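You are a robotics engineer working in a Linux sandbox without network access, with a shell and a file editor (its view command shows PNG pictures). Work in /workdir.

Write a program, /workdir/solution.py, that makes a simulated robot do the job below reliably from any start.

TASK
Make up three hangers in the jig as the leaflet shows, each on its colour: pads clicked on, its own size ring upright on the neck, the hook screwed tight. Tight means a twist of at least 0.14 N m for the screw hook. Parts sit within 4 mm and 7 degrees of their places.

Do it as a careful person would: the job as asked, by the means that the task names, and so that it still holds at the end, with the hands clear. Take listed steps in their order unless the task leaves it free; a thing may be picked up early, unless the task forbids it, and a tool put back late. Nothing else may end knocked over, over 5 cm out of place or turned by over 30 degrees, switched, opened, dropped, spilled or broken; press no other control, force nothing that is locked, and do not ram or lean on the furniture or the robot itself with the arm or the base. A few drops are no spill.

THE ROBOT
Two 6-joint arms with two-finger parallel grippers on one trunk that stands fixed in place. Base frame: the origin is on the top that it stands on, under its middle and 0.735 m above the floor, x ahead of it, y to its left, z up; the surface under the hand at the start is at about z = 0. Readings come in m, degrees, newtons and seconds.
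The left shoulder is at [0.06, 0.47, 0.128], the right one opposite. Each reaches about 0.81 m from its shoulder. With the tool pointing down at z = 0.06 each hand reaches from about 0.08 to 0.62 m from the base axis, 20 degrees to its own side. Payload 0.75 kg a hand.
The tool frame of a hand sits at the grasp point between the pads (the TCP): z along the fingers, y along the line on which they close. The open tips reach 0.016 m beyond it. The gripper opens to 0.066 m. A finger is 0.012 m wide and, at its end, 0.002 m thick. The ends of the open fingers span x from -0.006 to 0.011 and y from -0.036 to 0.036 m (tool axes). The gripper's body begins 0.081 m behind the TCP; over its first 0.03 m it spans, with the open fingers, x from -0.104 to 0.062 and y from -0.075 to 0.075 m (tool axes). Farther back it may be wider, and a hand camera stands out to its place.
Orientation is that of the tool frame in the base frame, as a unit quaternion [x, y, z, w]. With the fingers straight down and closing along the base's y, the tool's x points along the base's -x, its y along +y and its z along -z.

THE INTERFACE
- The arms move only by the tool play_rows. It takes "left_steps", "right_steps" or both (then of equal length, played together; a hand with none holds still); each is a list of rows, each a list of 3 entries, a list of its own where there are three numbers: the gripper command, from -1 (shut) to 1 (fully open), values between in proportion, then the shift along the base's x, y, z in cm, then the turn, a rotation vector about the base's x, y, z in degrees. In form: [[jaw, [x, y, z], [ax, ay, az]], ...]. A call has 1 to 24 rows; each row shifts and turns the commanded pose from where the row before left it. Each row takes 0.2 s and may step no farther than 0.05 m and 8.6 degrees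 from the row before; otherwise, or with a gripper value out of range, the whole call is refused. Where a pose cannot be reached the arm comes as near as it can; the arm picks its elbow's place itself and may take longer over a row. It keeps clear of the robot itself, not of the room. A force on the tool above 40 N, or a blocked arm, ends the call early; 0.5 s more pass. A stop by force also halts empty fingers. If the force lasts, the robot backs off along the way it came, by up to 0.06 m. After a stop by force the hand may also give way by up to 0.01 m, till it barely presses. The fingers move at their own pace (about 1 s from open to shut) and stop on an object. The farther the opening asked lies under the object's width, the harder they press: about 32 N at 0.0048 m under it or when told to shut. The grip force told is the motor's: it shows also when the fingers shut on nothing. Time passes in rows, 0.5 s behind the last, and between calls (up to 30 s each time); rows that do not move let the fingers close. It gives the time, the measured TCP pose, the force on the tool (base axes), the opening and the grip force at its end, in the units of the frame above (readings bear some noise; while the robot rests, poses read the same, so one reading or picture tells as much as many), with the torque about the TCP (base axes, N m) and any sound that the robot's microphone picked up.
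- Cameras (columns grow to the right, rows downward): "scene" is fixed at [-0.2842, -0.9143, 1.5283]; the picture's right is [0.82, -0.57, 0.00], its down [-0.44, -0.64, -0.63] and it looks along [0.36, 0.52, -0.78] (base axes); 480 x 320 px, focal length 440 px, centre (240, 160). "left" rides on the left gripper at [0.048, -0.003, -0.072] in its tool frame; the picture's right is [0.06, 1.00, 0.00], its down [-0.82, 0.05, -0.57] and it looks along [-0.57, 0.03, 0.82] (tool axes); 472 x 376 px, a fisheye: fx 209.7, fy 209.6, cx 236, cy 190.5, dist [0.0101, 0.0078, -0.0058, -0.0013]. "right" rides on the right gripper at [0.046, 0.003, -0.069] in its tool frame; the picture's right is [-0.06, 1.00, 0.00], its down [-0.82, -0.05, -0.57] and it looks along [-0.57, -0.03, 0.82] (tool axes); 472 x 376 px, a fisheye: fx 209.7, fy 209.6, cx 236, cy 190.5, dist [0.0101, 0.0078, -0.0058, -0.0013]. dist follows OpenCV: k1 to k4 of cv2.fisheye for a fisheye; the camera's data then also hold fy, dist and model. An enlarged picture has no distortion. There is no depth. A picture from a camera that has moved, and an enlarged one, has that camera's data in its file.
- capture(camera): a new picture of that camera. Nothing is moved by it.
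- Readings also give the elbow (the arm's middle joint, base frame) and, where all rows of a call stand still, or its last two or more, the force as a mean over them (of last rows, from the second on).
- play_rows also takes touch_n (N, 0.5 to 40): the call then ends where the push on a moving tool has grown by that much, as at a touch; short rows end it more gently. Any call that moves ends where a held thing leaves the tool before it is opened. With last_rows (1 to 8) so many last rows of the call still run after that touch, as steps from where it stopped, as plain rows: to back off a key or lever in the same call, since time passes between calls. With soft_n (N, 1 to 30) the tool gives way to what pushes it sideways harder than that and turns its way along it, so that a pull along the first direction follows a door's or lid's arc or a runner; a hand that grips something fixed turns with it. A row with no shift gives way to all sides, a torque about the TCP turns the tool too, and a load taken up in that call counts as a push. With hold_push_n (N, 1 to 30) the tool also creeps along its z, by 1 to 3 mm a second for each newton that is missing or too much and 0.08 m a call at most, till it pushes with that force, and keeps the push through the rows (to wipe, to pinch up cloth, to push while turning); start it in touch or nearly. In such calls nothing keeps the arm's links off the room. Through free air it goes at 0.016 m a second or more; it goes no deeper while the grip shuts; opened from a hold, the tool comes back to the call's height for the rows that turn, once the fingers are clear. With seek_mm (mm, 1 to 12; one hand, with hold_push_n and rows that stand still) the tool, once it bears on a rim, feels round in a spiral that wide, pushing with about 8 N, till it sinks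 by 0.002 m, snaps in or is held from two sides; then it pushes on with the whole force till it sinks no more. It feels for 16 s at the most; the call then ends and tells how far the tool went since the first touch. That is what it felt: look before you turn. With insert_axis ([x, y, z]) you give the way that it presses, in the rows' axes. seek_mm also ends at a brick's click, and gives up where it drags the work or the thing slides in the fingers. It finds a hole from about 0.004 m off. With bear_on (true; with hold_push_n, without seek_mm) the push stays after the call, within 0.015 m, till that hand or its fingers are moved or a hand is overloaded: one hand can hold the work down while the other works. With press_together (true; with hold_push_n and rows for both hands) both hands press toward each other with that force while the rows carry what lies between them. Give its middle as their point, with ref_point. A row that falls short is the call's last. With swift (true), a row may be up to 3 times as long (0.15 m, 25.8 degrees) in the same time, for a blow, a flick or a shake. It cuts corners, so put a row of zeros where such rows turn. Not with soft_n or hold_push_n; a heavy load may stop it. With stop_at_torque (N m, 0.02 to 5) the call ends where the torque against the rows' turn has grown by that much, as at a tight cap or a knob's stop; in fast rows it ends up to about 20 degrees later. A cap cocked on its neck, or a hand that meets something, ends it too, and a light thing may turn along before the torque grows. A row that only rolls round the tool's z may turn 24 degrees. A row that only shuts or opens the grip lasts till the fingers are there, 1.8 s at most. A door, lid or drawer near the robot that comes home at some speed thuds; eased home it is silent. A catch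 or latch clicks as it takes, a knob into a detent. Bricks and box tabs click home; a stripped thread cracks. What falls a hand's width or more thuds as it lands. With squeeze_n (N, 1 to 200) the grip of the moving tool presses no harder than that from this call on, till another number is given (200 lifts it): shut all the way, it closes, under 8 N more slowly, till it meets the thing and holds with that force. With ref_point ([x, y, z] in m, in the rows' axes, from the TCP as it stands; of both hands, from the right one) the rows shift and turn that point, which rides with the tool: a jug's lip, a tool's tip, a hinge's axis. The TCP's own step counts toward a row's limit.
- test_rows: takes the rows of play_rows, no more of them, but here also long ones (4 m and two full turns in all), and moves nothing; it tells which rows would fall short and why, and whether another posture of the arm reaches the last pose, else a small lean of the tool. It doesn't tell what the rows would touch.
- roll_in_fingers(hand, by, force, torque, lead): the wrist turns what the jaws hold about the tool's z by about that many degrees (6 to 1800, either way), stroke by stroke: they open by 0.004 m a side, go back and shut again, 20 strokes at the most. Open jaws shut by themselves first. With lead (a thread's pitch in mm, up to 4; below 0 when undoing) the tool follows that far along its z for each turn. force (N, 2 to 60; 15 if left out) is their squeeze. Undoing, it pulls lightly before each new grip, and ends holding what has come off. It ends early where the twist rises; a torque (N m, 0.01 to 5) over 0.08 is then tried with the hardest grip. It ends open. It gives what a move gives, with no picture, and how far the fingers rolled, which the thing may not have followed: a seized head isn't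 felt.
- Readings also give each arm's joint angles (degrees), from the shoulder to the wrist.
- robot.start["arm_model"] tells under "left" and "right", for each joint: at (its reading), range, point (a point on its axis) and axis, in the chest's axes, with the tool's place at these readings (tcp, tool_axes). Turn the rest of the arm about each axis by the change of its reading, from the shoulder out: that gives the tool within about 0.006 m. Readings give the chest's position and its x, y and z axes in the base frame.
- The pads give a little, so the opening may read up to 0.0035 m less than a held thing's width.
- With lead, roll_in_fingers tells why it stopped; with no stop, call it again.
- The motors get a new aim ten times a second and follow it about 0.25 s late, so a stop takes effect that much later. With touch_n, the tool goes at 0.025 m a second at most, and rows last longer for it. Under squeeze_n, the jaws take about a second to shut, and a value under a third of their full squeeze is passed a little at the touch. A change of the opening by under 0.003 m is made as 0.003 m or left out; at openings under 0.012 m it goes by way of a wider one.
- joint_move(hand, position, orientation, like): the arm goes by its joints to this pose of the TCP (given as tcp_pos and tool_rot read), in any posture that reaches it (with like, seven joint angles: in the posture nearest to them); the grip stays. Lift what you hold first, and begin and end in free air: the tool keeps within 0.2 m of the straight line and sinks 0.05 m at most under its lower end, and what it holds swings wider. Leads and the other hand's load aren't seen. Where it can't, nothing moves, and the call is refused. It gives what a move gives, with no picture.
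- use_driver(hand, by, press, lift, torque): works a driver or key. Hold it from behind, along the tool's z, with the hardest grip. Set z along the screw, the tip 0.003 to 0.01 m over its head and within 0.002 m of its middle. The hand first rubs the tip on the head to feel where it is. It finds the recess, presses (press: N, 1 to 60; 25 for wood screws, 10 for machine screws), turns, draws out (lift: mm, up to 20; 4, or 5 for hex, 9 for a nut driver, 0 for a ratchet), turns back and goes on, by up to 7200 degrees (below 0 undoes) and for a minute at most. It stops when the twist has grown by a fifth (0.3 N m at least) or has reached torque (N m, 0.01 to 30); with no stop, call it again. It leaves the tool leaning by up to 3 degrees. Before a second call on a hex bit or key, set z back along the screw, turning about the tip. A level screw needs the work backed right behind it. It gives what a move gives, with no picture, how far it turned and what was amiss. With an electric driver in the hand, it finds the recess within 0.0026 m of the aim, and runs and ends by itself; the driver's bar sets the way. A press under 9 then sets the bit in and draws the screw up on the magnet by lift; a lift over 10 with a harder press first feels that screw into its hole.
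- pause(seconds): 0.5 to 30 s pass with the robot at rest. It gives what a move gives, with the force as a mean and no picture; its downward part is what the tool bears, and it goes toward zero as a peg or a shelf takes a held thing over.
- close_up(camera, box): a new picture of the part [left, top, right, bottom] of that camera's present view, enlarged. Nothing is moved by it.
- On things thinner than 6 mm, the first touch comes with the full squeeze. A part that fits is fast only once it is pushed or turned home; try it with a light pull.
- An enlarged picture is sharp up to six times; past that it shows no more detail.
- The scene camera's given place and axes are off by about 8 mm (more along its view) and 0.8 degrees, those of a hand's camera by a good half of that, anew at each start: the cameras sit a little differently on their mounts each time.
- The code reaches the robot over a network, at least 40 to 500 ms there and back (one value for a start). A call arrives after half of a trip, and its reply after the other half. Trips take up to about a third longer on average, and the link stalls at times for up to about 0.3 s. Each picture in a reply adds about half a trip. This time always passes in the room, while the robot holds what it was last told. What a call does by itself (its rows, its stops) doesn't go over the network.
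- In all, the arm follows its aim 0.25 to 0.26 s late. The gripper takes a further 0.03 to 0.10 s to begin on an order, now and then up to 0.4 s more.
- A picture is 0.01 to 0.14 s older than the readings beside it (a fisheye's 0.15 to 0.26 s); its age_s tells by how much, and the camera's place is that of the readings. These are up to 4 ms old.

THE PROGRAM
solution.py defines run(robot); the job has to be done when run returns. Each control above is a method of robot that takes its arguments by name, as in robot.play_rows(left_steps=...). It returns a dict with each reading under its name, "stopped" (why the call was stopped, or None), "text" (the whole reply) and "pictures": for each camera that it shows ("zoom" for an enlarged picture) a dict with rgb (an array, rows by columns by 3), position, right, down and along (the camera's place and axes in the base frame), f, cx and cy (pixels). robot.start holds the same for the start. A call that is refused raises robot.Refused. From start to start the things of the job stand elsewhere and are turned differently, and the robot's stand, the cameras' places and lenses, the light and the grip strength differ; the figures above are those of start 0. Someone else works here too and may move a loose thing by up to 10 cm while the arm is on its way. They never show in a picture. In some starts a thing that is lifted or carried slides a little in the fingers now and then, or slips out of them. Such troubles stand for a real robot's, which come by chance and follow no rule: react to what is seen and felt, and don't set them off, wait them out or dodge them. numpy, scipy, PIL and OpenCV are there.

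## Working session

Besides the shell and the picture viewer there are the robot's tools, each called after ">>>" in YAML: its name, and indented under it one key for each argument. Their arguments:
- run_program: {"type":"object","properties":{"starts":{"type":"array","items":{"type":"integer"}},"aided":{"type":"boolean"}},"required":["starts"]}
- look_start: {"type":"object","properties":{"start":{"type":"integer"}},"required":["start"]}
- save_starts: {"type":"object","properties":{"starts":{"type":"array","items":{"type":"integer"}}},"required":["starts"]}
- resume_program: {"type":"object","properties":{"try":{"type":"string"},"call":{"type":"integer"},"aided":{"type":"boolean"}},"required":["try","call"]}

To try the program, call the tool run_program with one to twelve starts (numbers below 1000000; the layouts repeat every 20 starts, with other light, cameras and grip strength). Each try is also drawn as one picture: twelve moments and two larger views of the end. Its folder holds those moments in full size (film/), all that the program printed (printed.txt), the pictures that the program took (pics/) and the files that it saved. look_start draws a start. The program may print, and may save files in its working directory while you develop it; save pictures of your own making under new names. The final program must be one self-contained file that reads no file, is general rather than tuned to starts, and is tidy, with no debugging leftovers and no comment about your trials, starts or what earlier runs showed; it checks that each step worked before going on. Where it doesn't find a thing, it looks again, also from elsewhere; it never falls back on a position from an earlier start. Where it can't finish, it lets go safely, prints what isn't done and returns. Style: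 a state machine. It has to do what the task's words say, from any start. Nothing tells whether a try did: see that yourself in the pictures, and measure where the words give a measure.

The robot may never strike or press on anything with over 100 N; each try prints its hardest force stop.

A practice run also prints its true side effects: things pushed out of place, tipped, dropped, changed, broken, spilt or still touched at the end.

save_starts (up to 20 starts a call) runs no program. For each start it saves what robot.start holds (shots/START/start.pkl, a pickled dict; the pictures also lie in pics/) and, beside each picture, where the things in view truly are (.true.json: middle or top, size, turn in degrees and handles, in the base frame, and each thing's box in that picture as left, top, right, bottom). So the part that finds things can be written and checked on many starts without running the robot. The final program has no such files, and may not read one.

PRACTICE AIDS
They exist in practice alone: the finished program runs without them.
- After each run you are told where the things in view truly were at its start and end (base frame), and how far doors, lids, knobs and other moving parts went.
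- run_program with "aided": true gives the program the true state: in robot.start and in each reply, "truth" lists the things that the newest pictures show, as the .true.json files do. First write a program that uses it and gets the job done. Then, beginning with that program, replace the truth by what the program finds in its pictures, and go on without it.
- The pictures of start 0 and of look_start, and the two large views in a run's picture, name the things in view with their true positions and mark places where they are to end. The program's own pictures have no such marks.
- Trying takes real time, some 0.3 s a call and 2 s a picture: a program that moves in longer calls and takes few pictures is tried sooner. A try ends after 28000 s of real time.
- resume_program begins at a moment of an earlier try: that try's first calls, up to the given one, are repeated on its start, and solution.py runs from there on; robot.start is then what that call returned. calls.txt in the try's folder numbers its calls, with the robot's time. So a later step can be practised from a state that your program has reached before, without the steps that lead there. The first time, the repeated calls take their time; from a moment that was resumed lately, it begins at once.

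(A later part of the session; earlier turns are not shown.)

```bash
cd /workdir; cat src/k_job.py
```

```text
from j_plan import *  # DEV


# ---------------------------------------------------------------------------------------------
# The job
# ---------------------------------------------------------------------------------------------

NAMES = {YELLOW: "yellow", RED: "red", BLUE: "blue"}
THREAD_DEPTH, THREAD_PITCH = 6 * MM, 1 * MM
TWIST = 0.32
PATIENCE = 14
SURVEY_SPOTS = [(0, 330), (0, 200), (-110, -60), (110, -60), (110, -220), (-110, -220), (-110, -380), (110, -380),
                (-170, 90), (120, 90), (-130, 440), (110, 440), (-230, -150), (-200, 260)]

# Heights over a seat, in mm: where the way in starts, where it aims, and under which the part has entered.
ENTRIES = {"hanger": (18, -2.5, 5), "pad": (15, 0.5, 5), "ring": (24, 8.5, 12.5), "hook": (26, 3.5, 9.6)}

# How a hanger can stand in the jig: upright, fallen against a rail, or with one end up on its stop.
# Each stance is a pose on the seat, the doubt of that pose, and how much better it has to fit than upright does.
SNUG, SLACK = np.array([(0.8, 0.5, 0.1, 0.3, 0.05, 0.2), (4, 2.5, 0.7, 2.5, 0.3, 1.2)]) * (MM, MM, MM, 1, 1, 1)
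SEATED = [(np.eye(4), SNUG, 0), *((spin(X * lean), SNUG, 0.08) for lean in (-7.5, 7.5))]
END_UP = [(pose(np.array([7 * end, 0, 6]) * MM, turn(Y * -2.45 * end)), SLACK, 0.1) for end in (-1, 1)]
OUT_OF_SIGHT = pose(-Z)


class Seat:
    """Where one part belongs. holder is the seat of the hanger that carries it.

    fast tells that the part is clicked on or screwed tight; doubted, that a hanger needs a good look.
    """

    def __init__(self, name, kind, colour, offset, holder=None):
        self.name, self.kind, self.colour, self.offset = name, kind, colour, offset
        self.holder = holder or self
        self.part = None
        self.fast = self.done = self.doubted = False
        self.setbacks = self.presses = 0

    @property
    def home(self):
        """Where the seat is meant to be."""
        return self.offset if self.holder is self else self.holder.offset @ self.offset

    @property
    def place(self):
        """Where the seat is, as its hanger stands."""
        return self.offset if self.holder is self else self.holder.part.place @ self.offset

    def misfit(self, place):
        """How far, and by how many degrees, a part at that pose is off the seat."""
        if self.kind in (RING_KIND, HOOK_KIND):
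            return norm((place - self.place)[:3, 3]), angle(place[:3, 2], self.place[:3, 2])
        return min((gap(self.place @ twin, place) for twin in self.kind.twins), key=lambda off: off[1])

    def takes(self, place, distance, degrees):
        return np.less(self.misfit(place), (distance, degrees)).all()

    def nearest(self, place):
        """The right pose on the seat that is turned the least from this one."""
        return min(self.place @ self.kind.twins, key=lambda twin: gap(twin, place)[1])

    def perches(self, place):
        """The ways in which a part that was left about there may have come to sit."""
        if self.kind is HOOK_KIND:
            cocked = [about(put(place, -Z * STUB * MM), turn(turn(Z * way) @ X * 22)) for way in range(0, 360, 60)]
            return ([place @ spin(Z * yaw) for yaw in range(0, 360, 20)]
                    + [tilt @ place @ twin for tilt in cocked for twin in self.kind.twins])
        return [place] + [lifted(place, 5 * MM) @ about(self.kind.middle, turn(way * 16)) for way in (X, -X, Y, -Y)]


def make_seats():
    seats = []
    for colour, k in PATCHES.items():
        name = f"{NAMES[colour]} hanger"
        hanger = Seat(name, HANGER_KIND, colour, pose(np.array([k * PITCH, 0, PLATE_TOP]) * MM, turn(Z * 90)))
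        seats += [hanger, Seat(f"ring of the {name}", RING_KIND, colour, pose(Z * COLLAR_TOP * MM), hanger),
                  Seat(f"hook of the {name}", HOOK_KIND, ANY, pose(Z * NECK_TOP * MM), hanger)]
        seats += [Seat(f"{'left' if end > 0 else 'right'} pad of the {name}", PAD_KIND, ANY,
                       pose(np.array([end * PEG_AT, 0, ARM_TOP - CHANNEL_TOP]) * MM), hanger) for end in (-1, 1)]
    return seats


class Job:
    """The state machine. Each state is a method that returns the next one, or raises Trouble."""

    def __init__(self, robot):
        self.link = Link(robot)
        self.arms = [Arm(self.link, side) for side in SHOULDERS]
        self.seats = make_seats()
        self.holders = [seat for seat in self.seats if seat.holder is seat]
        self.scene = self.arm = self.seat = self.move = self.held = self.lost_at = self.paused = None
        self.troubles = self.surveys = 0
        self.inspected = False

    def run(self, state):
        while state:
            try:
                state = state()
            except Trouble as trouble:
                print(f"{state.__name__}: {trouble}")
                self.troubles += 1
                if self.arm:
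                    self.arm.note_mishap()
                if self.seat:
                    self.seat.setbacks += 1
                    self.seat.holder.doubted = True
                state = None if state == self.finish else self.recover if self.troubles < 40 else self.finish
        undone = [seat.name for seat in self.seats if not seat.done]
        print("Not done: " + ", ".join(undone) if undone else "All three hangers are made up.")

    # Things that several states do

    def room(self, *without):
        """What is in the way, with an allowance for parts that are yet to be found."""
        room = self.scene.room(*without)
        if any(kind is HANGER_KIND for kind, _ in self.scene.missing()):
            room.heights = np.maximum(room.heights, 0.11)
        return room

    def use(self, arm):
        """Parks the arm that is at work, if it is the other one."""
        if self.arm not in (arm, None):
            self.arm.travel(self.room(), park(self.arm))
        self.arm = arm

    def watch(self, spot, distance, slant=0, side=None):
        """Brings the handier camera to bear on a spot. Tells whether either could be."""
        room = self.room()
        options = [(*arm.viewpoint(room, spot, distance, slant, side), arm) for arm in self.arms]
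        cost, joints, arm = min(options, key=lambda option: option[0] + (option[2] is not self.arm))
        if np.isfinite(cost):
            self.use(arm)
            arm.travel(room, joints)
            arm.grip(WIDE)
        return np.isfinite(cost)

    def overview(self):
        return self.arm.overview(self.scene.items())

    def close_view(self, part):
        return self.arm.look(None if part.kind is HANGER_KIND else put(part.place, part.kind.hull))

    def forget(self, part):
        self.scene.parts.remove(part)
        self.lost_at = part.centre
        for seat in self.seats:
            if seat.part is part:
                seat.part, seat.done = None, False
                self.stow_riders(seat)

    def loose(self):
        return [part for part in self.scene.parts if not any(seat.part is part for seat in self.seats)]

    def riders(self, holder):
        """The seats on a hanger that have their parts."""
        return [seat for seat in self.seats if seat.holder is holder is not seat and seat.part]

    def stow_riders(self, holder):
        """What sits on a hanger leaves the jig with it, and is checked anew when that is back."""
        for seat in self.riders(holder):
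            seat.part.place, seat.done = OUT_OF_SIGHT, False

    def place_hanger(self, holder, place):
        motion = place @ inv(holder.part.place)
        for seat in [holder, *self.riders(holder)]:
            seat.part.place = tidy(motion @ seat.part.place)

    def follow_hanger(self, holder, views, stances=SEATED):
        """Fits a hanger in the jig, with the pads that are fast on it. Returns how much of it was seen."""
        hanger, best = holder.part, None
        pads = [seat for seat in self.riders(holder) if seat.kind is PAD_KIND and seat.fast]
        shapes = [(hanger.shape, np.eye(4)), *((PAD, seat.offset) for seat in pads)]
        others = self.scene.items(hanger, *(seat.part for seat in pads))
        for way, spread, handicap in stances:
            fit = Fit(views, shapes, holder.nearest(hanger.place) @ way, spread, (14, 7, 4, 3), others)
            fit.rank = fit.share - handicap
            if best is None or fit.rank > best.rank:
                best = fit
            if best.rank > 0.88:
                break
        if best.count < 30:
            return 0.0
        holder.doubted |= best.share < 0.62
        if best.share > 0.5:
            self.place_hanger(holder, best.pivot)
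        return best.share

    def is_holding(self):
        return self.arm.width > 1 * MM and abs(self.arm.width - self.move.width) < 4.5 * MM

    def feel_grip(self):
        if not self.is_holding():
            raise Trouble(f"the {self.move.part.kind.name} is not in the fingers")

    def look_in_hand(self):
        """Notes how the part sits in the fingers, between which it may have slid. Returns the fit."""
        part = self.move.part
        self.feel_grip()
        part.place = expected = self.arm.tool @ self.held
        view = self.close_view(part)
        axes = view.tool[:3, :3]
        fit = self.scene.match(view, part, [expected], np.array([2, 0.7, 2]) * MM, (3, 5, 3), 3 * MM, axes=axes)
        if fit.score < part.kind.least_share + 0.2:
            slid = [about(put(view.tool, TIP), turn(axes[:, 1] * tilt)) @ expected for tilt in range(-30, 31, 10)]
            wider = self.scene.match(view, part, slid, np.array([5, 1, 5]) * MM, (5, 8, 5), 7 * MM, axes=axes)
            doubt = 0.05 + gap(wider.place, expected)[1] / 300 + 0.1 * (part.kind is HOOK_KIND)
            fit = wider if wider.good and wider.score - doubt > fit.score else fit
        part.place = fit.place if fit.good else expected
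        self.held = inv(view.tool) @ part.place
        return fit

    def let_go(self):
        arm = self.arm
        arm.grip(min(arm.width + 0.012, WIDE))
        self.held = None
        arm.slide(backed(arm.tool, APPROACH))

    # States: getting to know the place

    def calibrate(self):
        for arm in self.arms:
            calibrate_camera(arm)
        for arm in self.arms:
            calibrate_joints(arm)
            arm.follow([park(arm)])
        self.scene = Scene(self.arms)
        return self.survey

    def survey(self):
        """Looks over the table, again and again from other places, till no part is missing."""
        spots = [np.array([x, y, BOARD_TOP]) * MM for x, y in SURVEY_SPOTS]
        if self.lost_at is not None:
            self.search_seats()
            spots = sorted([self.lost_at * (X + Y) + Z * BOARD_TOP * MM, *spots],
                           key=lambda spot: norm(spot - self.lost_at))
        self.surveys += 1
        for distance, slant, offset in ((0.28, 0, 0), (0.24, 24, 0.08), (0.3, 30, -0.08)):
            for spot in spots:
                if not self.scene.missing():
                    return self.choose
                spot = spot + turn(Z * 55 * self.surveys) @ X * offset
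                on_jig = self.lost_at is not None and abs(spot[1]) < 0.25
                if self.watch(spot, distance, slant):
                    self.scene.search(self.arm, spot, (14 * MM, 42 * MM) if on_jig else (14 * MM,))
        return self.choose

    def search_seats(self):
        """A part that was lost near its seat may have come to rest on it."""
        for seat in self.seats:
            if (seat.holder is not seat and seat.holder.part and not seat.part
                    and self.scene.lacks(seat.kind, seat.colour) and norm(seat.place[:3, 3] - self.lost_at) < 0.07
                    and self.watch(put(seat.place, seat.kind.middle), 0.22, 36)):
                self.follow_hanger(seat.holder, [self.overview()])
                places = [place for height in (3, 15) for place in seat.perches(lifted(seat.place, height * MM))]
                part = self.scene.examine(self.arm, seat.kind, seat.colour, places)
                if part and part.top_known and seat.takes(part.place, 9 * MM, 10):
                    seat.part, seat.fast = part, seat.kind is RING_KIND

    def make_room(self):
        """Moves aside the small parts that would be hard to get at once the jig is full."""
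        full = Room([(seat.kind.shapes[seat.colour], seat.home) for seat in self.seats], self.scene.ground)
        for part in self.loose():
            if part.chances_to_shift and (ease(self.arms, full, part)
                                          > ease(self.arms, self.scene.room(part), part) + 2 * REGRIP):
                part.chances_to_shift -= 1
                self.move = plan_move(self.arms, self.scene, [part])
                if self.move:
                    return self.approach
            part.chances_to_shift = 0
        return self.choose

    def read_ring(self):
        """Reads the lettering of a ring, which tells its top from its bottom."""
        ring = self.move.part
        standing = abs(ring.place[2, 2]) > 0.6
        for side in (None, 0, 120, 240, 60, 180, 300):
            if self.watch(ring.centre, 0.18, 48 if standing else 0 if side is None else 24, side):
                self.overview()
                view = self.close_view(ring)
                if not self.scene.confirm(view, ring):
                    self.forget(ring)
                    return self.survey
                self.scene.read_top(view, ring)
                if ring.top_known:
                    return self.choose
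        ring.top_known = True
        return self.choose

    def choose(self):
        """Takes the next step of the leaflet: hangers, then pads, then rings, then hooks."""
        if any(part.chances_to_shift for part in self.loose()):
            return self.make_room
        if self.paused:
            return self.resume
        for holder in self.holders:
            if holder.part and holder.doubted and holder.setbacks < PATIENCE:
                self.seat = holder
                return self.review
        seats = [seat for seat in self.seats
                 if not seat.done and seat.setbacks < PATIENCE and (seat.holder is seat or seat.holder.part)]
        if not seats:
            return self.inspect
        self.seat = seat = min(seats, key=lambda seat: (KINDS.index(seat.kind), -round(seat.place[1, 3], 1),
                                                        -seat.place[0, 3]))
        if seat.part:
            return self.check
        parts = [part for part in self.loose() if part.kind is seat.kind and part.colour == seat.colour]
        if not parts:
            seat.setbacks += 4
            return self.survey
        goals = seat.place[None]
        if seat.kind is HOOK_KIND:
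            yaws = range(0, 180, 180 if seat.setbacks < PATIENCE / 2 else 15)
            goals = np.array([lifted(seat.place, THREAD_DEPTH) @ spin(Z * yaw) for yaw in yaws])
        self.move = plan_move(self.arms, self.scene, parts, goals) or self.clearing(parts)
        seat.setbacks += 0.5
        return self.approach if self.move.part.top_known else self.read_ring
< truncated lines 318-370 >
...kind.name} does not hang as it was taken")
        return self.hold_aside if move.frees else self.carry

    def hold_aside(self):
        """Keeps a hanger up out of the way, and leaves the table to the other hand."""
        move, hanger, arm = self.move, self.move.part, self.arm
        room, spot = self.scene.room(hanger), arm.kinematics.tool(park(arm))[:3, 3]
        postures = arm.kinematics.joints(np.array([pose(spot, turn(Z * yaw) @ arm.tool[:3, :3])
                                                   for yaw in range(0, 360, 15)]))
        merits = leeway(postures).clip(None, 15) - np.abs(postures - arm.joints).max(1) / 20
        arm.travel(room, postures[np.argmax(merits)], put(self.held, hanger.kind.points))
        self.feel_grip()
        hanger.place = arm.tool @ self.held
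        self.paused = self.arms, self.seat, move, self.held
        self.arms, self.arm, self.held = [other for other in self.arms if other is not arm], None, None
        move.frees.chances_to_shift = 2
        return self.choose

    def resume(self):
        """Goes on with the hanger that was held aside."""
        self.use(self.paused[2].arm)
        self.arms, self.seat, self.move, self.held = self.paused
        self.paused = None
        self.feel_grip()
        return self.carry

    def carry(self):
        """Brings the part over its goal, and looks at both."""
        move, part, arm = self.move, self.move.part, self.arm
        room = self.scene.room(part)
        goals = move.goal @ part.kind.twins
        costs = strain(arm, room, lifted(goals, 3 * MM) @ inv(self.held), move.width)
        if np.isinf(costs.min()):
            raise Trouble("the grip does not suit the goal")
        move.goal = goals[np.argmin(costs)]
        arm.travel(room, arm.kinematics.joints(lifted(move.goal, 0.03) @ inv(self.held)),
                   put(self.held, part.kind.points))
        return self.insert if move.final else self.put_down

    def put_down(self):
        part, goal, arm = self.move.part, self.move.goal, self.arm
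        self.look_in_hand()
        tool = goal @ inv(self.held)
        arm.slide(lifted(tool, 0.012))
        arm.slide(lifted(tool, -1 * MM), 0.004)
        self.feel_grip()
        part.place = part.kind.settled(goal, self.scene.ground) if aslant(goal) else goal
        self.let_go()
        return self.choose

    # States: fitting it

    def sight_seat(self):
        """Looks at the seat and at the part in the hand. Returns the tool pose that joins them."""
        seat, part = self.seat, self.move.part
        part.place = self.arm.tool @ self.held
        view = self.overview()
        close = self.look_in_hand().view
        if seat.holder is not seat:
            self.follow_hanger(seat.holder, [view, close])
        yaw = heading((inv(seat.place) @ self.move.goal)[:3, 0])
        return seat.place @ spin(Z * yaw) @ inv(self.held)

    def insert(self):
        """Dips the part towards its seat, each time a little elsewhere, till it enters."""
        seat, part, arm = self.seat, self.move.part, self.arm
        start, aim, entered = np.multiply(ENTRIES[part.kind.name], MM)
        self.link.sounds.clear()
        blocked = 0
        for attempt in range(24):
            home, axis = self.sight_seat(), seat.place[:3, 2]
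            offset = turn(Z * 137.5 * attempt) @ X * 0.55 * MM * math.sqrt(max(attempt - 1, 0))
            hover = pose(offset + axis * start) @ home
            arm.slide(hover)
            if self.height_over_seat() > start + 4 * MM:
                blocked += 1
            else:
                arm.slide(pose(offset + axis * aim - arm.drift(hover)) @ home, 0.004)
                if self.link.heard("snap") or self.has_sunk_to(entered):
                    break
            arm.slide(pose(axis * (start + 8 * MM)) @ home)
            arm.anchor()
            if blocked > 2 + attempt / 2:
                raise Trouble(f"something is in the way of the {seat.name}")
        else:
            raise Trouble(f"the {part.kind.name} does not enter")
        if part.kind is RING_KIND:
            arm.slide(pose(axis * 1.5 * MM) @ home, 0.004)
        elif part.kind is PAD_KIND:
            arm.shift(-axis * 5 * MM)
            arm.play([arm.neutral])
        yaw = heading((inv(seat.place) @ part.place)[:3, 0])
        part.place = seat.place @ pose(Z * THREAD_DEPTH * (part.kind is HOOK_KIND), turn(Z * yaw))
        seat.part, seat.fast = part, part.kind in (HANGER_KIND, RING_KIND) or self.link.heard("snap")
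        for rider in self.riders(seat):
            rider.part.place = rider.place
        self.let_go()
        return self.check

    def height_over_seat(self):
        self.feel_grip()
        return put(inv(self.seat.place) @ self.arm.tool, self.held[:3, 3])[2]

    def has_sunk_to(self, height):
        """Whether the hand is low enough, and the part has not just slid or tipped between the fingers."""
        if self.height_over_seat() > height:
            return False
        self.look_in_hand()
        part = self.move.part
        return self.height_over_seat() < height and self.seat.takes(part.place, 2 * height, part.kind.slack + 4)

    def sight_part(self):
        """Finds the part on its seat, from where the arm is or else from other places."""
        seat, part = self.seat, self.seat.part
        for side in (None, 180, 120, 240, 0):
            if side is not None and not self.watch(part.centre, 0.22, 48 if part.kind is HOOK_KIND else 24, side):
                continue
            seen = self.follow_hanger(seat.holder, [self.overview()])
            if part.kind is HANGER_KIND:
                seat.doubted |= seen < 0.7
                return True
            view = self.close_view(part)
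            if self.scene.match(view, part, seat.perches(part.place), 2 * MM, (2, 2, 8), 5 * MM).good:
                return True
        return False

    def check(self):
        """Sees how the part sits, and what is left to do about it."""
        seat, part = self.seat, self.seat.part
        seen = self.sight_part() and seat.misfit(part.place)[0] < (16 if part.kind is HOOK_KIND else 10) * MM
        if not (seen or seat.fast and part.kind in (PAD_KIND, HOOK_KIND)):
            self.forget(part)
            raise Trouble(f"the {seat.name} is not where it was put")
        if not seat.holder.takes(seat.holder.part.place, 3.5 * MM, 3.5) and seat.setbacks < PATIENCE - 3:
            seat.setbacks += 0.5
            seat.holder.doubted = True
            return self.choose
        if not seat.fast and part.kind is HOOK_KIND and seat.takes(part.place, 10 * MM, 10):
            return self.screw
        if not seat.takes(part.place, 3.5 * MM + MM * (not seat.fast), part.kind.slack):
            distance, degrees = seat.misfit(part.place)
            if part.kind is RING_KIND or not seat.fast:
                seat.part = None
            raise Trouble(f"the {seat.name} is off by {distance / MM:.1f} mm and {degrees:.0f} degrees")
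        if not seat.fast:
            return self.press
        seat.done = True
        return self.choose

    def press(self):
        """Presses a pad home with the shut fingertips."""
        seat, pad = self.seat, self.seat.part
        room = self.room()
        top = put(seat.place, Z * (PAD_TOP + 5) * MM)
        tools = np.array([pose(top, pointing(yaw, lean)) @ pose(-TIP)
                          for yaw in range(0, 360, 15) for lean in (0, 8, 16, 24)])
        tools = lifted(tools, 4 * MM)
        costs = np.array([strain(arm, room, tools, 0) + (arm is not self.arm) for arm in self.arms])
        costs += np.array([np.abs(arm.kinematics.joints(tools) - arm.joints).max(1) / 300 for arm in self.arms])
        if np.isinf(costs.min()):
            raise Trouble("the pad is out of reach")
        arm, tool = np.unravel_index(np.argmin(costs), costs.shape)
        arm, tool = self.arms[arm], tools[tool]
        self.use(arm)
        arm.travel(room, arm.kinematics.joints(lifted(tool, 0.025)))
        arm.grip(0.003)
        arm.slide(tool, 0.006)
        self.link.sounds.clear()
        idle = arm.reading("ft_force")[2]
        for _ in range(20):
            if not arm.shift(-Z * 6 * MM) or self.link.heard("snap"):
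                break
            push, astray = arm.reading("ft_force")[2] - idle, put(arm.tool, TIP) - top
            if push > 36 or push > 15 and (astray[2] > 3 * MM or norm(astray[:2]) > 9 * MM):
                break
        seat.fast = self.link.heard("snap")
        arm.slide(lifted(tool, 0.035))
        arm.grip(0.045)
        if not seat.fast:
            seat.presses += 1
            if seat.presses % 2 == 0:
                seat.part = None
            raise Trouble("the pad did not click")
        pad.place = seat.nearest(pad.place)
        return self.check

    def screw(self):
        """Turns a hook by its loop, half a turn at a time, till the twist has risen."""
        seat, hook = self.seat, self.seat.part
        room = self.scene.room(hook)
        arm = min(self.arms, key=lambda arm: crown(arm, room, hook)[0] + 8 * (arm is not self.arm))
        self.use(arm)
        arm.opening = 0.025
        yaw, height = heading((inv(seat.place) @ hook.place)[:3, 0]), put(inv(seat.place), hook.place[:3, 3])[2]
        for stroke in range(17):
            hook.place = seat.place @ pose(Z * max(height, 0), turn(Z * yaw))
            if seat.fast:
                seat.holder.doubted = True
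                return self.choose
            tool = crown(arm, room, hook)[1]
            if tool is None:
                raise Trouble("the hook is out of reach")
            if stroke == 0:
                arm.travel(self.room(), arm.kinematics.joints(lifted(tool, 0.03)))
                self.follow_hanger(seat.holder, [self.overview()])
            arm.follow([arm.kinematics.joints(lifted(tool, 0.025))])
            arm.slide(tool, 0.006)
            arm.grip(0.005)
            before = arm.joints[5]
            seat.fast = arm.twist(min(188, JOINT_HIGH[5] - before), TWIST, 8 * MM)
            turned = arm.joints[5] - before - 8
            across = heading(inv(seat.place)[:3, :3] @ arm.tool[:3, 1]) + 90 + 5
            turned -= wrap(across - (yaw - turned), 180)
            yaw, height = yaw - turned, height - THREAD_PITCH * turned / 360
            arm.grip(0.025)
            arm.slide(lifted(arm.tool, 0.025))
            arm.anchor()
        raise Trouble("the hook does not get tight")

    def review(self):
        """Takes a good look at how a hanger stands, from more places the less the first shows."""
        holder, views, seen = self.seat, [], 0
        for slant, side in ((44, 180), (0, None), (36, 120), (36, 240)):
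            if seen < 0.78 - 0.04 * len(views) and self.watch(put(holder.place, Z * 0.06), 0.24, slant, side):
                views.append(self.overview())
                seen = self.follow_hanger(holder, views, SEATED + END_UP)
        if seen <= 0.5:
            self.forget(holder.part)
            raise Trouble(f"the {holder.name} is not in the jig")
        holder.done = holder.takes(holder.part.place, 3.5 * MM, 3.5)
        holder.doubted, holder.setbacks = not holder.done, 0 if holder.done else holder.setbacks + 1
        return self.straighten if 0 < holder.setbacks < PATIENCE else self.choose

    def straighten(self):
        """Takes a hanger that is askew in the jig by its arch, brings it over its slot and sets it down."""
        holder, hanger = self.seat, self.seat.part
        upright = holder.nearest(hanger.place)
        costs = grip_costs(self.arms, self.scene.room(hanger), HANGER_KIND, np.array([upright, hanger.place])).sum(0)
        costs += HANGER_KIND.costs + [[arm is not self.arm] for arm in self.arms]
        if np.isinf(costs.min()):
            raise Trouble("the hanger cannot be got at")
        arm, grip = np.unravel_index(np.argmin(costs), costs.shape)
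        arm, grip = self.arms[arm], HANGER_KIND.grips[grip]
        self.use(arm)
        arm.opening = 0.026
        arm.travel(self.room(), arm.kinematics.joints(backed(hanger.place @ grip, APPROACH)))
        self.overview()
        arm.slide(hanger.place @ grip, 0.006)
        arm.pinch()
        askew = inv(upright) @ hanger.place
        arm.slide(upright @ pose(Z * (askew[2, 3] + MM), turn(Y * turn_of(askew)[1])) @ grip, 0.002)
        arm.slide(lifted(upright @ grip, -2 * MM), 0.002)
        self.place_hanger(holder, upright)
        self.let_go()
        return self.review

    # States: mishaps, and the end

    def recover(self):
        """Frees the hand. What it holds is set down; what it has lost is looked for."""
        if self.scene is None:
            return self.calibrate if self.troubles < 3 else self.finish
        arm = self.arm
        if arm is None:
            return self.choose
        if self.held is not None and self.is_holding():
            return self.unload
        if self.held is not None:
            self.move.part.place = arm.tool @ self.held
            self.forget(self.move.part)
            self.held = None
        arm.grip(min(max(arm.opening, arm.width + 0.012), WIDE))
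        arm.withdraw(self.room())
        return self.survey if self.scene.missing() and self.lost_at is not None else self.choose

    def unload(self):
        """Finds the part in the hand a place to rest; failing that, lowers it where it is."""
        move, part, arm = self.move, self.move.part, self.arm
        room = self.scene.room(part)
        arm.withdraw(room)
        rests = np.array([*rest_places(room, self.scene.ground, part.kind, len(REST_SPOTS)), move.origin])
        costs = strain(arm, room, lifted(rests[:, None] @ part.kind.twins, 3 * MM) @ inv(self.held), move.width)
        costs[-1] += 2 * REGRIP
        if np.isfinite(costs).any() and move.unloadings < 2:
            move.unloadings += 1
            move.goal, move.final = rests[np.argmin(costs.min(1))], False
            return self.carry
        self.lay_down()
        self.forget(part)
        return self.survey

    def lay_down(self):
        arm, part = self.arm, self.move.part
        drop = self.scene.room(part).headroom(arm.tool, put(self.held, part.kind.points), 0)
        arm.follow(arm.line(arm.tool, lifted(arm.tool, -float(drop))), touch_n=12)
        part.place = arm.tool @ self.held
        self.let_go()

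    def inspect(self):
        """Looks once more at every hanger, as work on one can disturb another."""
        if self.inspected:
            return self.finish
        self.inspected = True
        for holder in self.holders:
            holder.doubted = True
        return self.choose

    def finish(self):
        if self.paused:
            self.resume()
        if self.held is not None:
            self.lay_down()
        if self.arm:
            self.arm.withdraw(self.room())
            self.use(None)


def run(robot):
    job = Job(robot)
    job.run(job.calibrate)
```

```bash
cd /workdir; sed -n 315,372p src/k_job.py; cat src/f_arm.py
```

```text
        self.move = plan_move(self.arms, self.scene, parts, goals) or self.clearing(parts)
        seat.setbacks += 0.5
        return self.approach if self.move.part.top_known else self.read_ring

    def clearing(self, parts):
        """A move that takes a loose part, or else a hanger, away from those that cannot be got at."""
        for other in self.loose():
            if other not in parts and min(norm(other.centre - part.centre) for part in parts) < 0.09:
                move = plan_move(self.arms, self.scene, [other])
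                if move:
                    return move
        lifts = [(plan_lift(self.arms, self.scene, holder.part, [seat.part for seat in self.riders(holder)], part),
                  holder) for holder in self.holders if holder.part for part in parts]
        if not any(np.isfinite(move.cost) for move, _ in lifts):
            self.forget(parts[0])
            raise Trouble(f"there is no way to fetch the {self.seat.name}")
        self.seat.setbacks += 1
        move, self.seat = min(lifts, key=lambda lift: lift[0].cost)
        self.seat.part, self.seat.done = None, False
        return move

    # States: fetching a part

    def approach(self):
        move, part, arm = self.move, self.move.part, self.move.arm
        self.use(arm)
        arm.opening = min(move.width + 0.014, WIDE)
        arm.travel(self.room(), arm.kinematics.joints(backed(part.place @ move.grip, APPROACH + 5 * MM)))
        expected, view = part.place, self.overview()
        if not self.scene.confirm(view if part.kind is HANGER_KIND else self.close_view(part), part):
            arm.note_mishap()
            self.forget(part)
            return self.survey
        room, tool = self.scene.room(part), lifted(part.place @ move.grip, 1.5 * MM)
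        if gap(expected, part.place)[0] > 8 * MM or np.isinf(strain(arm, room, tool, move.width)):
            return self.choose
        if not room.admits(tool, arm.opening, 2 * MM, 0):
            arm.grip(move.width + 7 * MM)
        return self.grasp

    def grasp(self):
        move, part, arm = self.move, self.move.part, self.arm
        move.origin, tool = part.place, part.place @ move.grip
        if not (arm.slide(backed(tool, 0.012)) and arm.slide(tool, 0.004)):
            raise Trouble("the fingers ran into something")
        arm.pinch()
        self.feel_grip()
        held = inv(arm.tool) @ part.place
        self.held = pose(-Y * (held @ move.grip)[1, 3]) @ held
        if part.kind is HANGER_KIND and move.final:
            self.stow_riders(self.seat)
        arm.slide(lifted(arm.tool, APPROACH))
        if self.look_in_hand().score < part.kind.least_share - 0.2 and self.troubles < 12:
            self.lay_down()
            self.forget(part)
            raise Trouble(f"the {part.kind.name} does not hang as it was taken")
        return self.hold_aside if move.frees else self.carry

from e_kinematics import *  # DEV


# ---------------------------------------------------------------------------------------------
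# One arm: moving, gripping and looking
# ---------------------------------------------------------------------------------------------

WIDE = 0.066
JOINT = np.eye(6)
CHANCE = np.random.default_rng(0)


def sag(joints):
    """By how many degrees the joints would hang under their aims if they had no friction."""
    return np.array([0, 2.35 * norm(links(joints)[1][:2]), 0.45, 0, 0.1, 0])


def stiction(joints):
    """How many degrees an aim has to lead before its joint follows."""
    return np.array([0.08, 1.65 * norm(links(joints)[1][:2]), 0.42, 0.12, 0.25, 0.18])


class Trouble(Exception):
    """A step did not go as planned."""


class Link:
    """Passes calls on to the robot, and keeps its newest readings and what it has heard."""

    def __init__(self, robot):
        self.robot = robot
        self.readings = robot.start
        self.sounds = []

    def call(self, control, **arguments):
        try:
            reply = getattr(self.robot, control)(**arguments)
        except self.robot.Refused as refusal:
            raise Trouble(f"{control} was refused: {refusal}") from None
        if "time" in reply:
            self.readings = reply
            self.sounds += [line for line in reply["text"].splitlines() if line.startswith("heard")]
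        return reply

    def heard(self, sound):
        return any(sound in line for line in self.sounds)


class Arm:
    def __init__(self, link, side):
        self.link, self.side = link, side
        self.signs = np.array([-1, 1, 1, -1, 1, -1]) if side == "left" else np.ones(6)
        self.kinematics = Kinematics(pose(SHOULDERS[side]))
        self.lens = View(link.readings["pictures"][side])
        self.mount = inv(self.read_pose()) @ self.lens.frame
        self.aim = self.neutral
        self.opening = WIDE
        self.view = None
        self.target = self.joints
        self.mishaps = np.zeros((0, 6))

    def reading(self, name):
        return self.link.readings[f"{self.side}_{name}"]

    def read_pose(self):
        return pose(self.reading("tcp_pos"), Rotation.from_quat(self.reading("tool_rot")).as_matrix())

    @property
    def joints(self):
        """The joint readings, made finer by the reading of the tool's pose."""
        joints = np.delete(self.reading("joint angles"), 2) * self.signs
        tool = links(joints)[2]
        weights = np.array([1e4] * 3 + [1e3] * 3)
        slopes = 100 * differences(tool, links(joints + np.eye(6) / 100)[2]) * weights
        miss = differences(tool, pose(-SHOULDERS[self.side]) @ self.read_pose()) * weights
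        return joints + np.linalg.solve(slopes @ slopes.T + np.eye(6) * 1100, slopes @ miss)

    @property
    def neutral(self):
        """The aim under which no joint tends to move."""
        joints = self.joints
        return joints - sag(joints)

    @property
    def tool(self):
        return self.kinematics.tool(self.joints)

    @property
    def width(self):
        return self.reading("grip_width")

    def note_mishap(self):
        self.mishaps = np.vstack([self.mishaps, self.target])

    def wariness(self, joints):
        """A cost that grows with the number of mishaps in postures like these."""
        apart = np.abs(joints[..., None, :] - self.mishaps).max(-1)
        return 1.5 * np.exp(-(apart / 25) ** 2).sum(-1) ** 2

    # Moving

    def anchor(self):
        """In free air, gives the robot its aim outright, since stops, pushes and long ways shift the aim."""
        aim = self.neutral
        told = links(aim)[2]
        with contextlib.suppress(Trouble):
            self.link.call("joint_move", hand=self.side, position=(told[:3, 3] + SHOULDERS[self.side]).tolist(),
                           orientation=Rotation.from_matrix(told[:3, :3]).as_quat().tolist(),
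                           like=np.insert(aim * self.signs, 2, 0).tolist())
            self.aim = aim

    def play(self, aims, **options):
        """Plays one row for each aim. Tells whether they all ran."""
        jaw = float(np.clip(2 * self.opening / WIDE - 1, -1, 1))
        for first in range(0, len(aims), 24):
            batch = np.array([self.aim, *aims[first:first + 24]])
            told = links(batch)[2]
            rows = [[jaw, (100 * (b - a)[:3, 3]).tolist(), turn_of(b[:3, :3] @ a[:3, :3].T).tolist()]
                    for a, b in zip(told, told[1:])]
            reply = self.link.call("play_rows", **{f"{self.side}_steps": rows}, **options)
            self.aim = batch[-1]
            if reply["stopped"] or "out of reach" in reply["text"]:
                self.aim = self.neutral
                return False
        return True

    def aims_along(self, path, stride):
        """Aims that draw the joints along a path in spite of their sag and friction."""
        aims, before = [], self.joints
        pull = (self.aim - self.neutral) / stiction(before)
        for joints in path:
            change = joints - before
            pull = pull + (np.sign(change) - pull) * np.clip((np.abs(change) - 0.02) / 0.08, 0, 1)
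            last, before = (aims or [self.aim])[-1], joints
            for count in itertools.count(1):
                steps = np.linspace(last, joints - sag(joints) + pull * stiction(joints), count + 1)
                told = links(steps)[2]
                moves = differences(told[:-1], told[1:])
                if (np.linalg.norm(moves[:, :3], axis=1).max() < stride
                        and np.linalg.norm(moves[:, 3:], axis=1).max() < math.radians(8.3)):
                    break
            aims += list(steps[1:])
        return aims

    def follow(self, path, stride=0.04, rest=1, **options):
        """Moves through joint angles. Tells whether it ran to the end."""
        self.target = path[-1]
        aims = self.aims_along(path, stride)
        return self.play(aims + aims[-1:] * rest, **options)

    def line(self, start, goal, step=0.012):
        distance, degrees = gap(start, goal)
        count = max(1, math.ceil(distance / step), math.ceil(degrees / 6))
        return self.kinematics.joints(np.array([blend(start, goal, k / count) for k in range(1, count + 1)]))

    def slide(self, goal, step=0.012, **options):
        """Moves the tool along a straight line. Tells whether it ran to the end."""
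        path = self.line(self.tool, goal, step)
        if leeway(path).min() < min(-4, leeway(self.joints) - 1):
            raise Trouble("the way is out of reach")
        return self.follow(path, **options)

    def drift(self, goal):
        """How far to the side the tool is apt to stray on its way down from a goal that it has just slid to."""
        outward = unit((goal - self.kinematics.shoulder)[:3, 3] * (X + Y))
        return 0.6 * (self.tool - goal)[:3, 3] * (X + Y) + 0.5 * MM * outward

    def shift(self, way, **options):
        """Moves the aim by a vector of the world, leaving the joints to trail as they do."""
        told = links(self.aim)[2]
        way = self.kinematics.shoulder[:3, :3].T @ way
        count = math.ceil(norm(way) / (4 * MM))
        return self.play([solve(pose(way * k / count) @ told) for k in range(1, count + 1)], **options)

    def clear(self, room, joints, opening, margin, under=None, load=None, girth=0.04):
        """Which postures keep the arm, the hand and its load off things, and off the arm's own foot."""
        elbow, wrist, hand = links(joints + np.degrees(self.kinematics.values[6:12]))
        tools = self.kinematics.tool(joints)
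        crook = hinge(2, joints[..., 0]) @ hinge(1, joints[..., 1]) @ (UPPER_ARM * Z)
        limb = np.stack([crook] + [elbow + share * (wrist - elbow) for share in (0, 0.4, 0.6, 0.8, 1)], -2)
        limb = np.concatenate([put(self.kinematics.shoulder, limb),
                               (tools[..., :3, 3] - 0.16 * tools[..., :3, 2])[..., None, :]], -2)
        clear = (limb[..., 2] - room.level(limb, girth)).min(-1) > girth
        for back, radius in ((0, 0.148), (0.09, 0.186)):
            x, y, z = np.moveaxis(hand[..., :3, 3] - back * hand[..., :3, 2], -1, 0)
            clear &= (np.hypot(x, y) > radius) | (z > 0.08)
        clear &= room.admits(tools, opening, margin, under)
        return clear if load is None else clear & (room.headroom(tools, load, margin) > margin)

    def route(self, room, start, goal, load=None):
        """A clear path between two postures, by way of raised or random ones where need be."""
        opening, ends = max(self.opening, self.width), np.array([start, goal])
        tools = self.kinematics.tool(ends)
        astray = ends.mean(0) + CHANCE.uniform(-1, 1, (120, 6)) * (np.ptp(ends, axis=0) / 2 + (15, 30, 30, 15, 25, 0))
        stops = np.vstack([*(self.kinematics.joints(lifted(tools, rise)) for rise in (0.02, 0.05, 0.1, 0.16)),
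                           *(ends - JOINT[1] * up for up in (5, 12, 22, 38)),
                           astray[(leeway(astray) > 8) & self.clear(room, astray, opening, 0.05, 0.1)][:30]])
        stops = np.vstack([ends, stops[leeway(stops) > min(leeway(ends).min(), 0)]])

        def passable(a, b, margin, girth):
            path = np.linspace(stops[a], stops[b], 2 + int(np.abs(stops[b] - stops[a]).max() / 1.5))
            way = np.min(np.linalg.norm(self.kinematics.tool(path)[:, None, :3, 3] - tools[:, :3, 3], axis=2)
                         + np.abs(path[:, None] - ends).max(2) * MM, axis=1)
            midway, throughout = path[way > max(2.5 * margin, 0.008)], path[way > 0.008]
            return (self.clear(room, midway, opening, margin, None, load, girth).all()
                    and self.clear(room, throughout, opening, min(margin, 0.003), None, load, 0.65 * girth).all())

        for margin, girth in ((0.035, 0.04), (0.02, 0.04), (0.008, 0.04), (0.003, 0.03), (0, 0.02)):
            lengths, passed = np.linalg.norm(stops[:, None] - stops, axis=2) + 15, set()
            while True:
                onward, nodes = dijkstra(lengths, indices=1, return_predecessors=True)[1], [0]
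                if onward[0] < 0:
                    break
                while nodes[-1] != 1:
                    nodes.append(onward[nodes[-1]])
                for a, b in set(zip(nodes, nodes[1:])) - passed:
                    if not passable(a, b, margin, girth):
                        lengths[a, b] = lengths[b, a] = np.inf
                        break
                    passed.add((a, b))
                else:
                    return stops[nodes[1:]]
        return None

    def travel(self, room, goal, load=None):
        self.anchor()
        self.target = goal
        path = self.route(room, self.joints, goal, load)
        if path is None:
            raise Trouble("there is no clear way")
        if not self.follow(path, rest=2):
            raise Trouble("the arm was stopped on its way")
        self.anchor()

    def grip(self, opening, **options):
        self.opening = opening
        self.play([self.aim] * 2, **options)
        return self.width

    def pinch(self):
        """Shuts the fingers on a thing, and keeps them centred at full squeeze."""
        self.grip(max(self.grip(0) - 5.2 * MM, 0))

    def twist(self, degrees, torque, advance):
        """Rolls the tool clockwise by up to so many degrees, and moves it on along its axis as it does.

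        Tells whether it met that torque.
        """
        def bearing():
            return -np.dot(self.reading("wrist_torque"), self.read_pose()[:3, 2])

        end, slowly = self.joints[5] + degrees, False
        for _ in range(40):
            left = (JOINT_HIGH[5] + 4 if slowly else end) - self.joints[5]
            if left < 4 or bearing() >= torque:
                break
            if slowly:
                self.play([self.aim + JOINT[5] * 4])
            else:
                goal = self.kinematics.joints(backed(self.tool, -advance * left / 180))
                goal[5] = self.joints[5] + left
                # The torque is watched about the first row's axis, so that row has to be a roll.
                self.follow([self.joints + (goal - self.joints) / 8, goal], rest=0, stop_at_torque=0.15)
                slowly = "torque" in (self.link.readings["stopped"] or "")
        met = bearing() >= torque
        if slowly:
            self.play([self.aim - JOINT[5] * 6])
        return met

    def withdraw(self, room):
        """Draws the hand back and up, if it is among things."""
        for _ in range(3):
            path = self.line(self.tool, lifted(backed(self.tool, 0.015), 0.015))
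            if room.admits(self.tool, max(self.opening, self.width), 0.02) or leeway(path).min() < -4:
                break
            self.follow(path)

    # Looking

    def look(self, points=None, least=60):
        """A picture, enlarged round the points if there are any."""
        if points is None:
            picture = self.link.call("capture", camera=self.side)["pictures"][self.side]
        else:
            lens = self.lens
            lens.frame = self.tool @ self.mount
            pixels = lens.pixels(points)
            half = min(max(np.ptp(pixels, axis=0).max() / 2 + 8, least / 2), 140)
            middle = np.clip((pixels.min(0) + pixels.max(0)) / 2, half, [lens.width - half, lens.height - half])
            box = [int(value) for value in (*(middle - half), *(middle + half))]
            picture = self.link.call("close_up", camera=self.side, box=box)["pictures"]["zoom"]
        view = View(picture)
        view.joints = self.joints
        view.fingers = fingers_at(self.width)
        self.pose_view(view)
        self.view = view if points is None else self.view
        return view

    def viewpoint(self, room, spot, distance, slant=0, side=None):
        """The cost and the posture of a clear view of a spot, at a slant from above and from that side."""
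        ways = np.array([(tilt, yaw, roll) for tilt in range(max(slant - 24, 0), slant + 25, 12)
                         for yaw in range(0, 360, 30 if tilt else 360) for roll in range(0, 360, 20)])
        cameras = np.tile(pose(spot), (len(ways), 1, 1))
        cameras[:, :3, :3] = hinge(2, ways[:, 1]) @ hinge(1, ways[:, 0]) @ hinge(2, ways[:, 2]) @ DOWNWARD
        joints = self.kinematics.joints(cameras @ pose(-Z * distance) @ spin(X * -22) @ inv(self.mount))
        costs = np.abs(ways[:, 0] - slant) / 10 + np.abs(joints - self.joints).max(1) / 150
        costs += 3 / (1 + leeway(joints).clip(0) / 2) + (0 if side is None else np.abs(wrap(ways[:, 1] - side)) / 30)
        costs += self.wariness(joints)
        costs[(leeway(joints) < 2) | ~self.clear(room, joints, WIDE, 0.02)] = np.inf
        return costs.min(), joints[np.argmin(costs)]

    def pose_view(self, view):
        """Sets a view where the newest knowledge of the arm has it."""
        view.tool = self.kinematics.tool(view.joints)
        view.frame = view.tool @ self.mount
        view.screens = [(shape, inv(self.mount) @ place, 1.5 * MM) for shape, place in view.fingers]

    def find_mount(self):
        """Fits the fingers in the hand's own pictures, which tells how the camera sits on the hand."""
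        views = []
        for opening in (0.02, 0.043, WIDE):
            self.grip(opening)
            whole = self.link.call("capture", camera=self.side)["pictures"][self.side]
            middle = self.link.call("close_up", camera=self.side, box=[126, 100, 346, 320])["pictures"]["zoom"]
            for picture in (whole, middle):
                views.append(View(picture))
                views[-1].frame, views[-1].fingers = self.mount, fingers_at(self.width)
        pivot = pose(self.mount[:3, 3])
        options = dict(parts=lambda view: [(shape, inv(pivot) @ place) for shape, place in view.fingers],
                       spread=np.array([0.004] * 3 + [0.4] * 3), only=lambda points: points[:, 2] > -0.0285, pitch=4)
        rough = Fit(views[::2], pivot=pivot, reaches=(28, 16, 8, 4), **options)
        fit = Fit(views, pivot=rough.pivot, reaches=(6, 4, 3), **options)
        if fit.share > 0.6:
            self.mount = pivot @ inv(fit.pivot) @ self.mount
        return fit.share > 0.6

    def take_bearings(self, view, others=(), guesses=(np.eye(4),), least=0.6):
        """Fits the bench in a view, and learns from that where the tool is."""
        spread = np.minimum(self.kinematics.spread(view.joints), [0.008] * 3 + [3] * 3)
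        blur = 3 * (spread[:3].max() / 0.25 + math.radians(spread[3:].max())) * view.focal[0]
        reaches = [reach for reach in (25, 12) if reach < 2 * blur] + [5, 3]
        best = None
        for guess in guesses:
            tool = view.tool @ guess
            view.frame = tool @ self.mount
            fit = Fit([view], [(BENCH, inv(tool))], tool, 3 * spread, reaches, others)
            if best is None or fit.share > best[0].share:
                best = fit, tidy(inv(fit.motion) @ tool)
            if fit.share > 0.75:
                break
        fit, tool = best
        found = fit.share > least and fit.count > 60 and gap(tool, view.tool)[0] < 4.5 * norm(spread[:3])
        if found:
            self.kinematics.learn(view.joints, tool, fit.doubt)
        self.pose_view(view)
        return found

    def overview(self, others):
        """A whole picture, set right by the bench in it even if the bench has shifted."""
        view, known = self.look(), self.kinematics
        if not self.take_bearings(view, others):
            self.kinematics = known.loosened()
            if not self.take_bearings(view, others, least=0.72):
                self.kinematics = known
                self.pose_view(view)
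        return view
```

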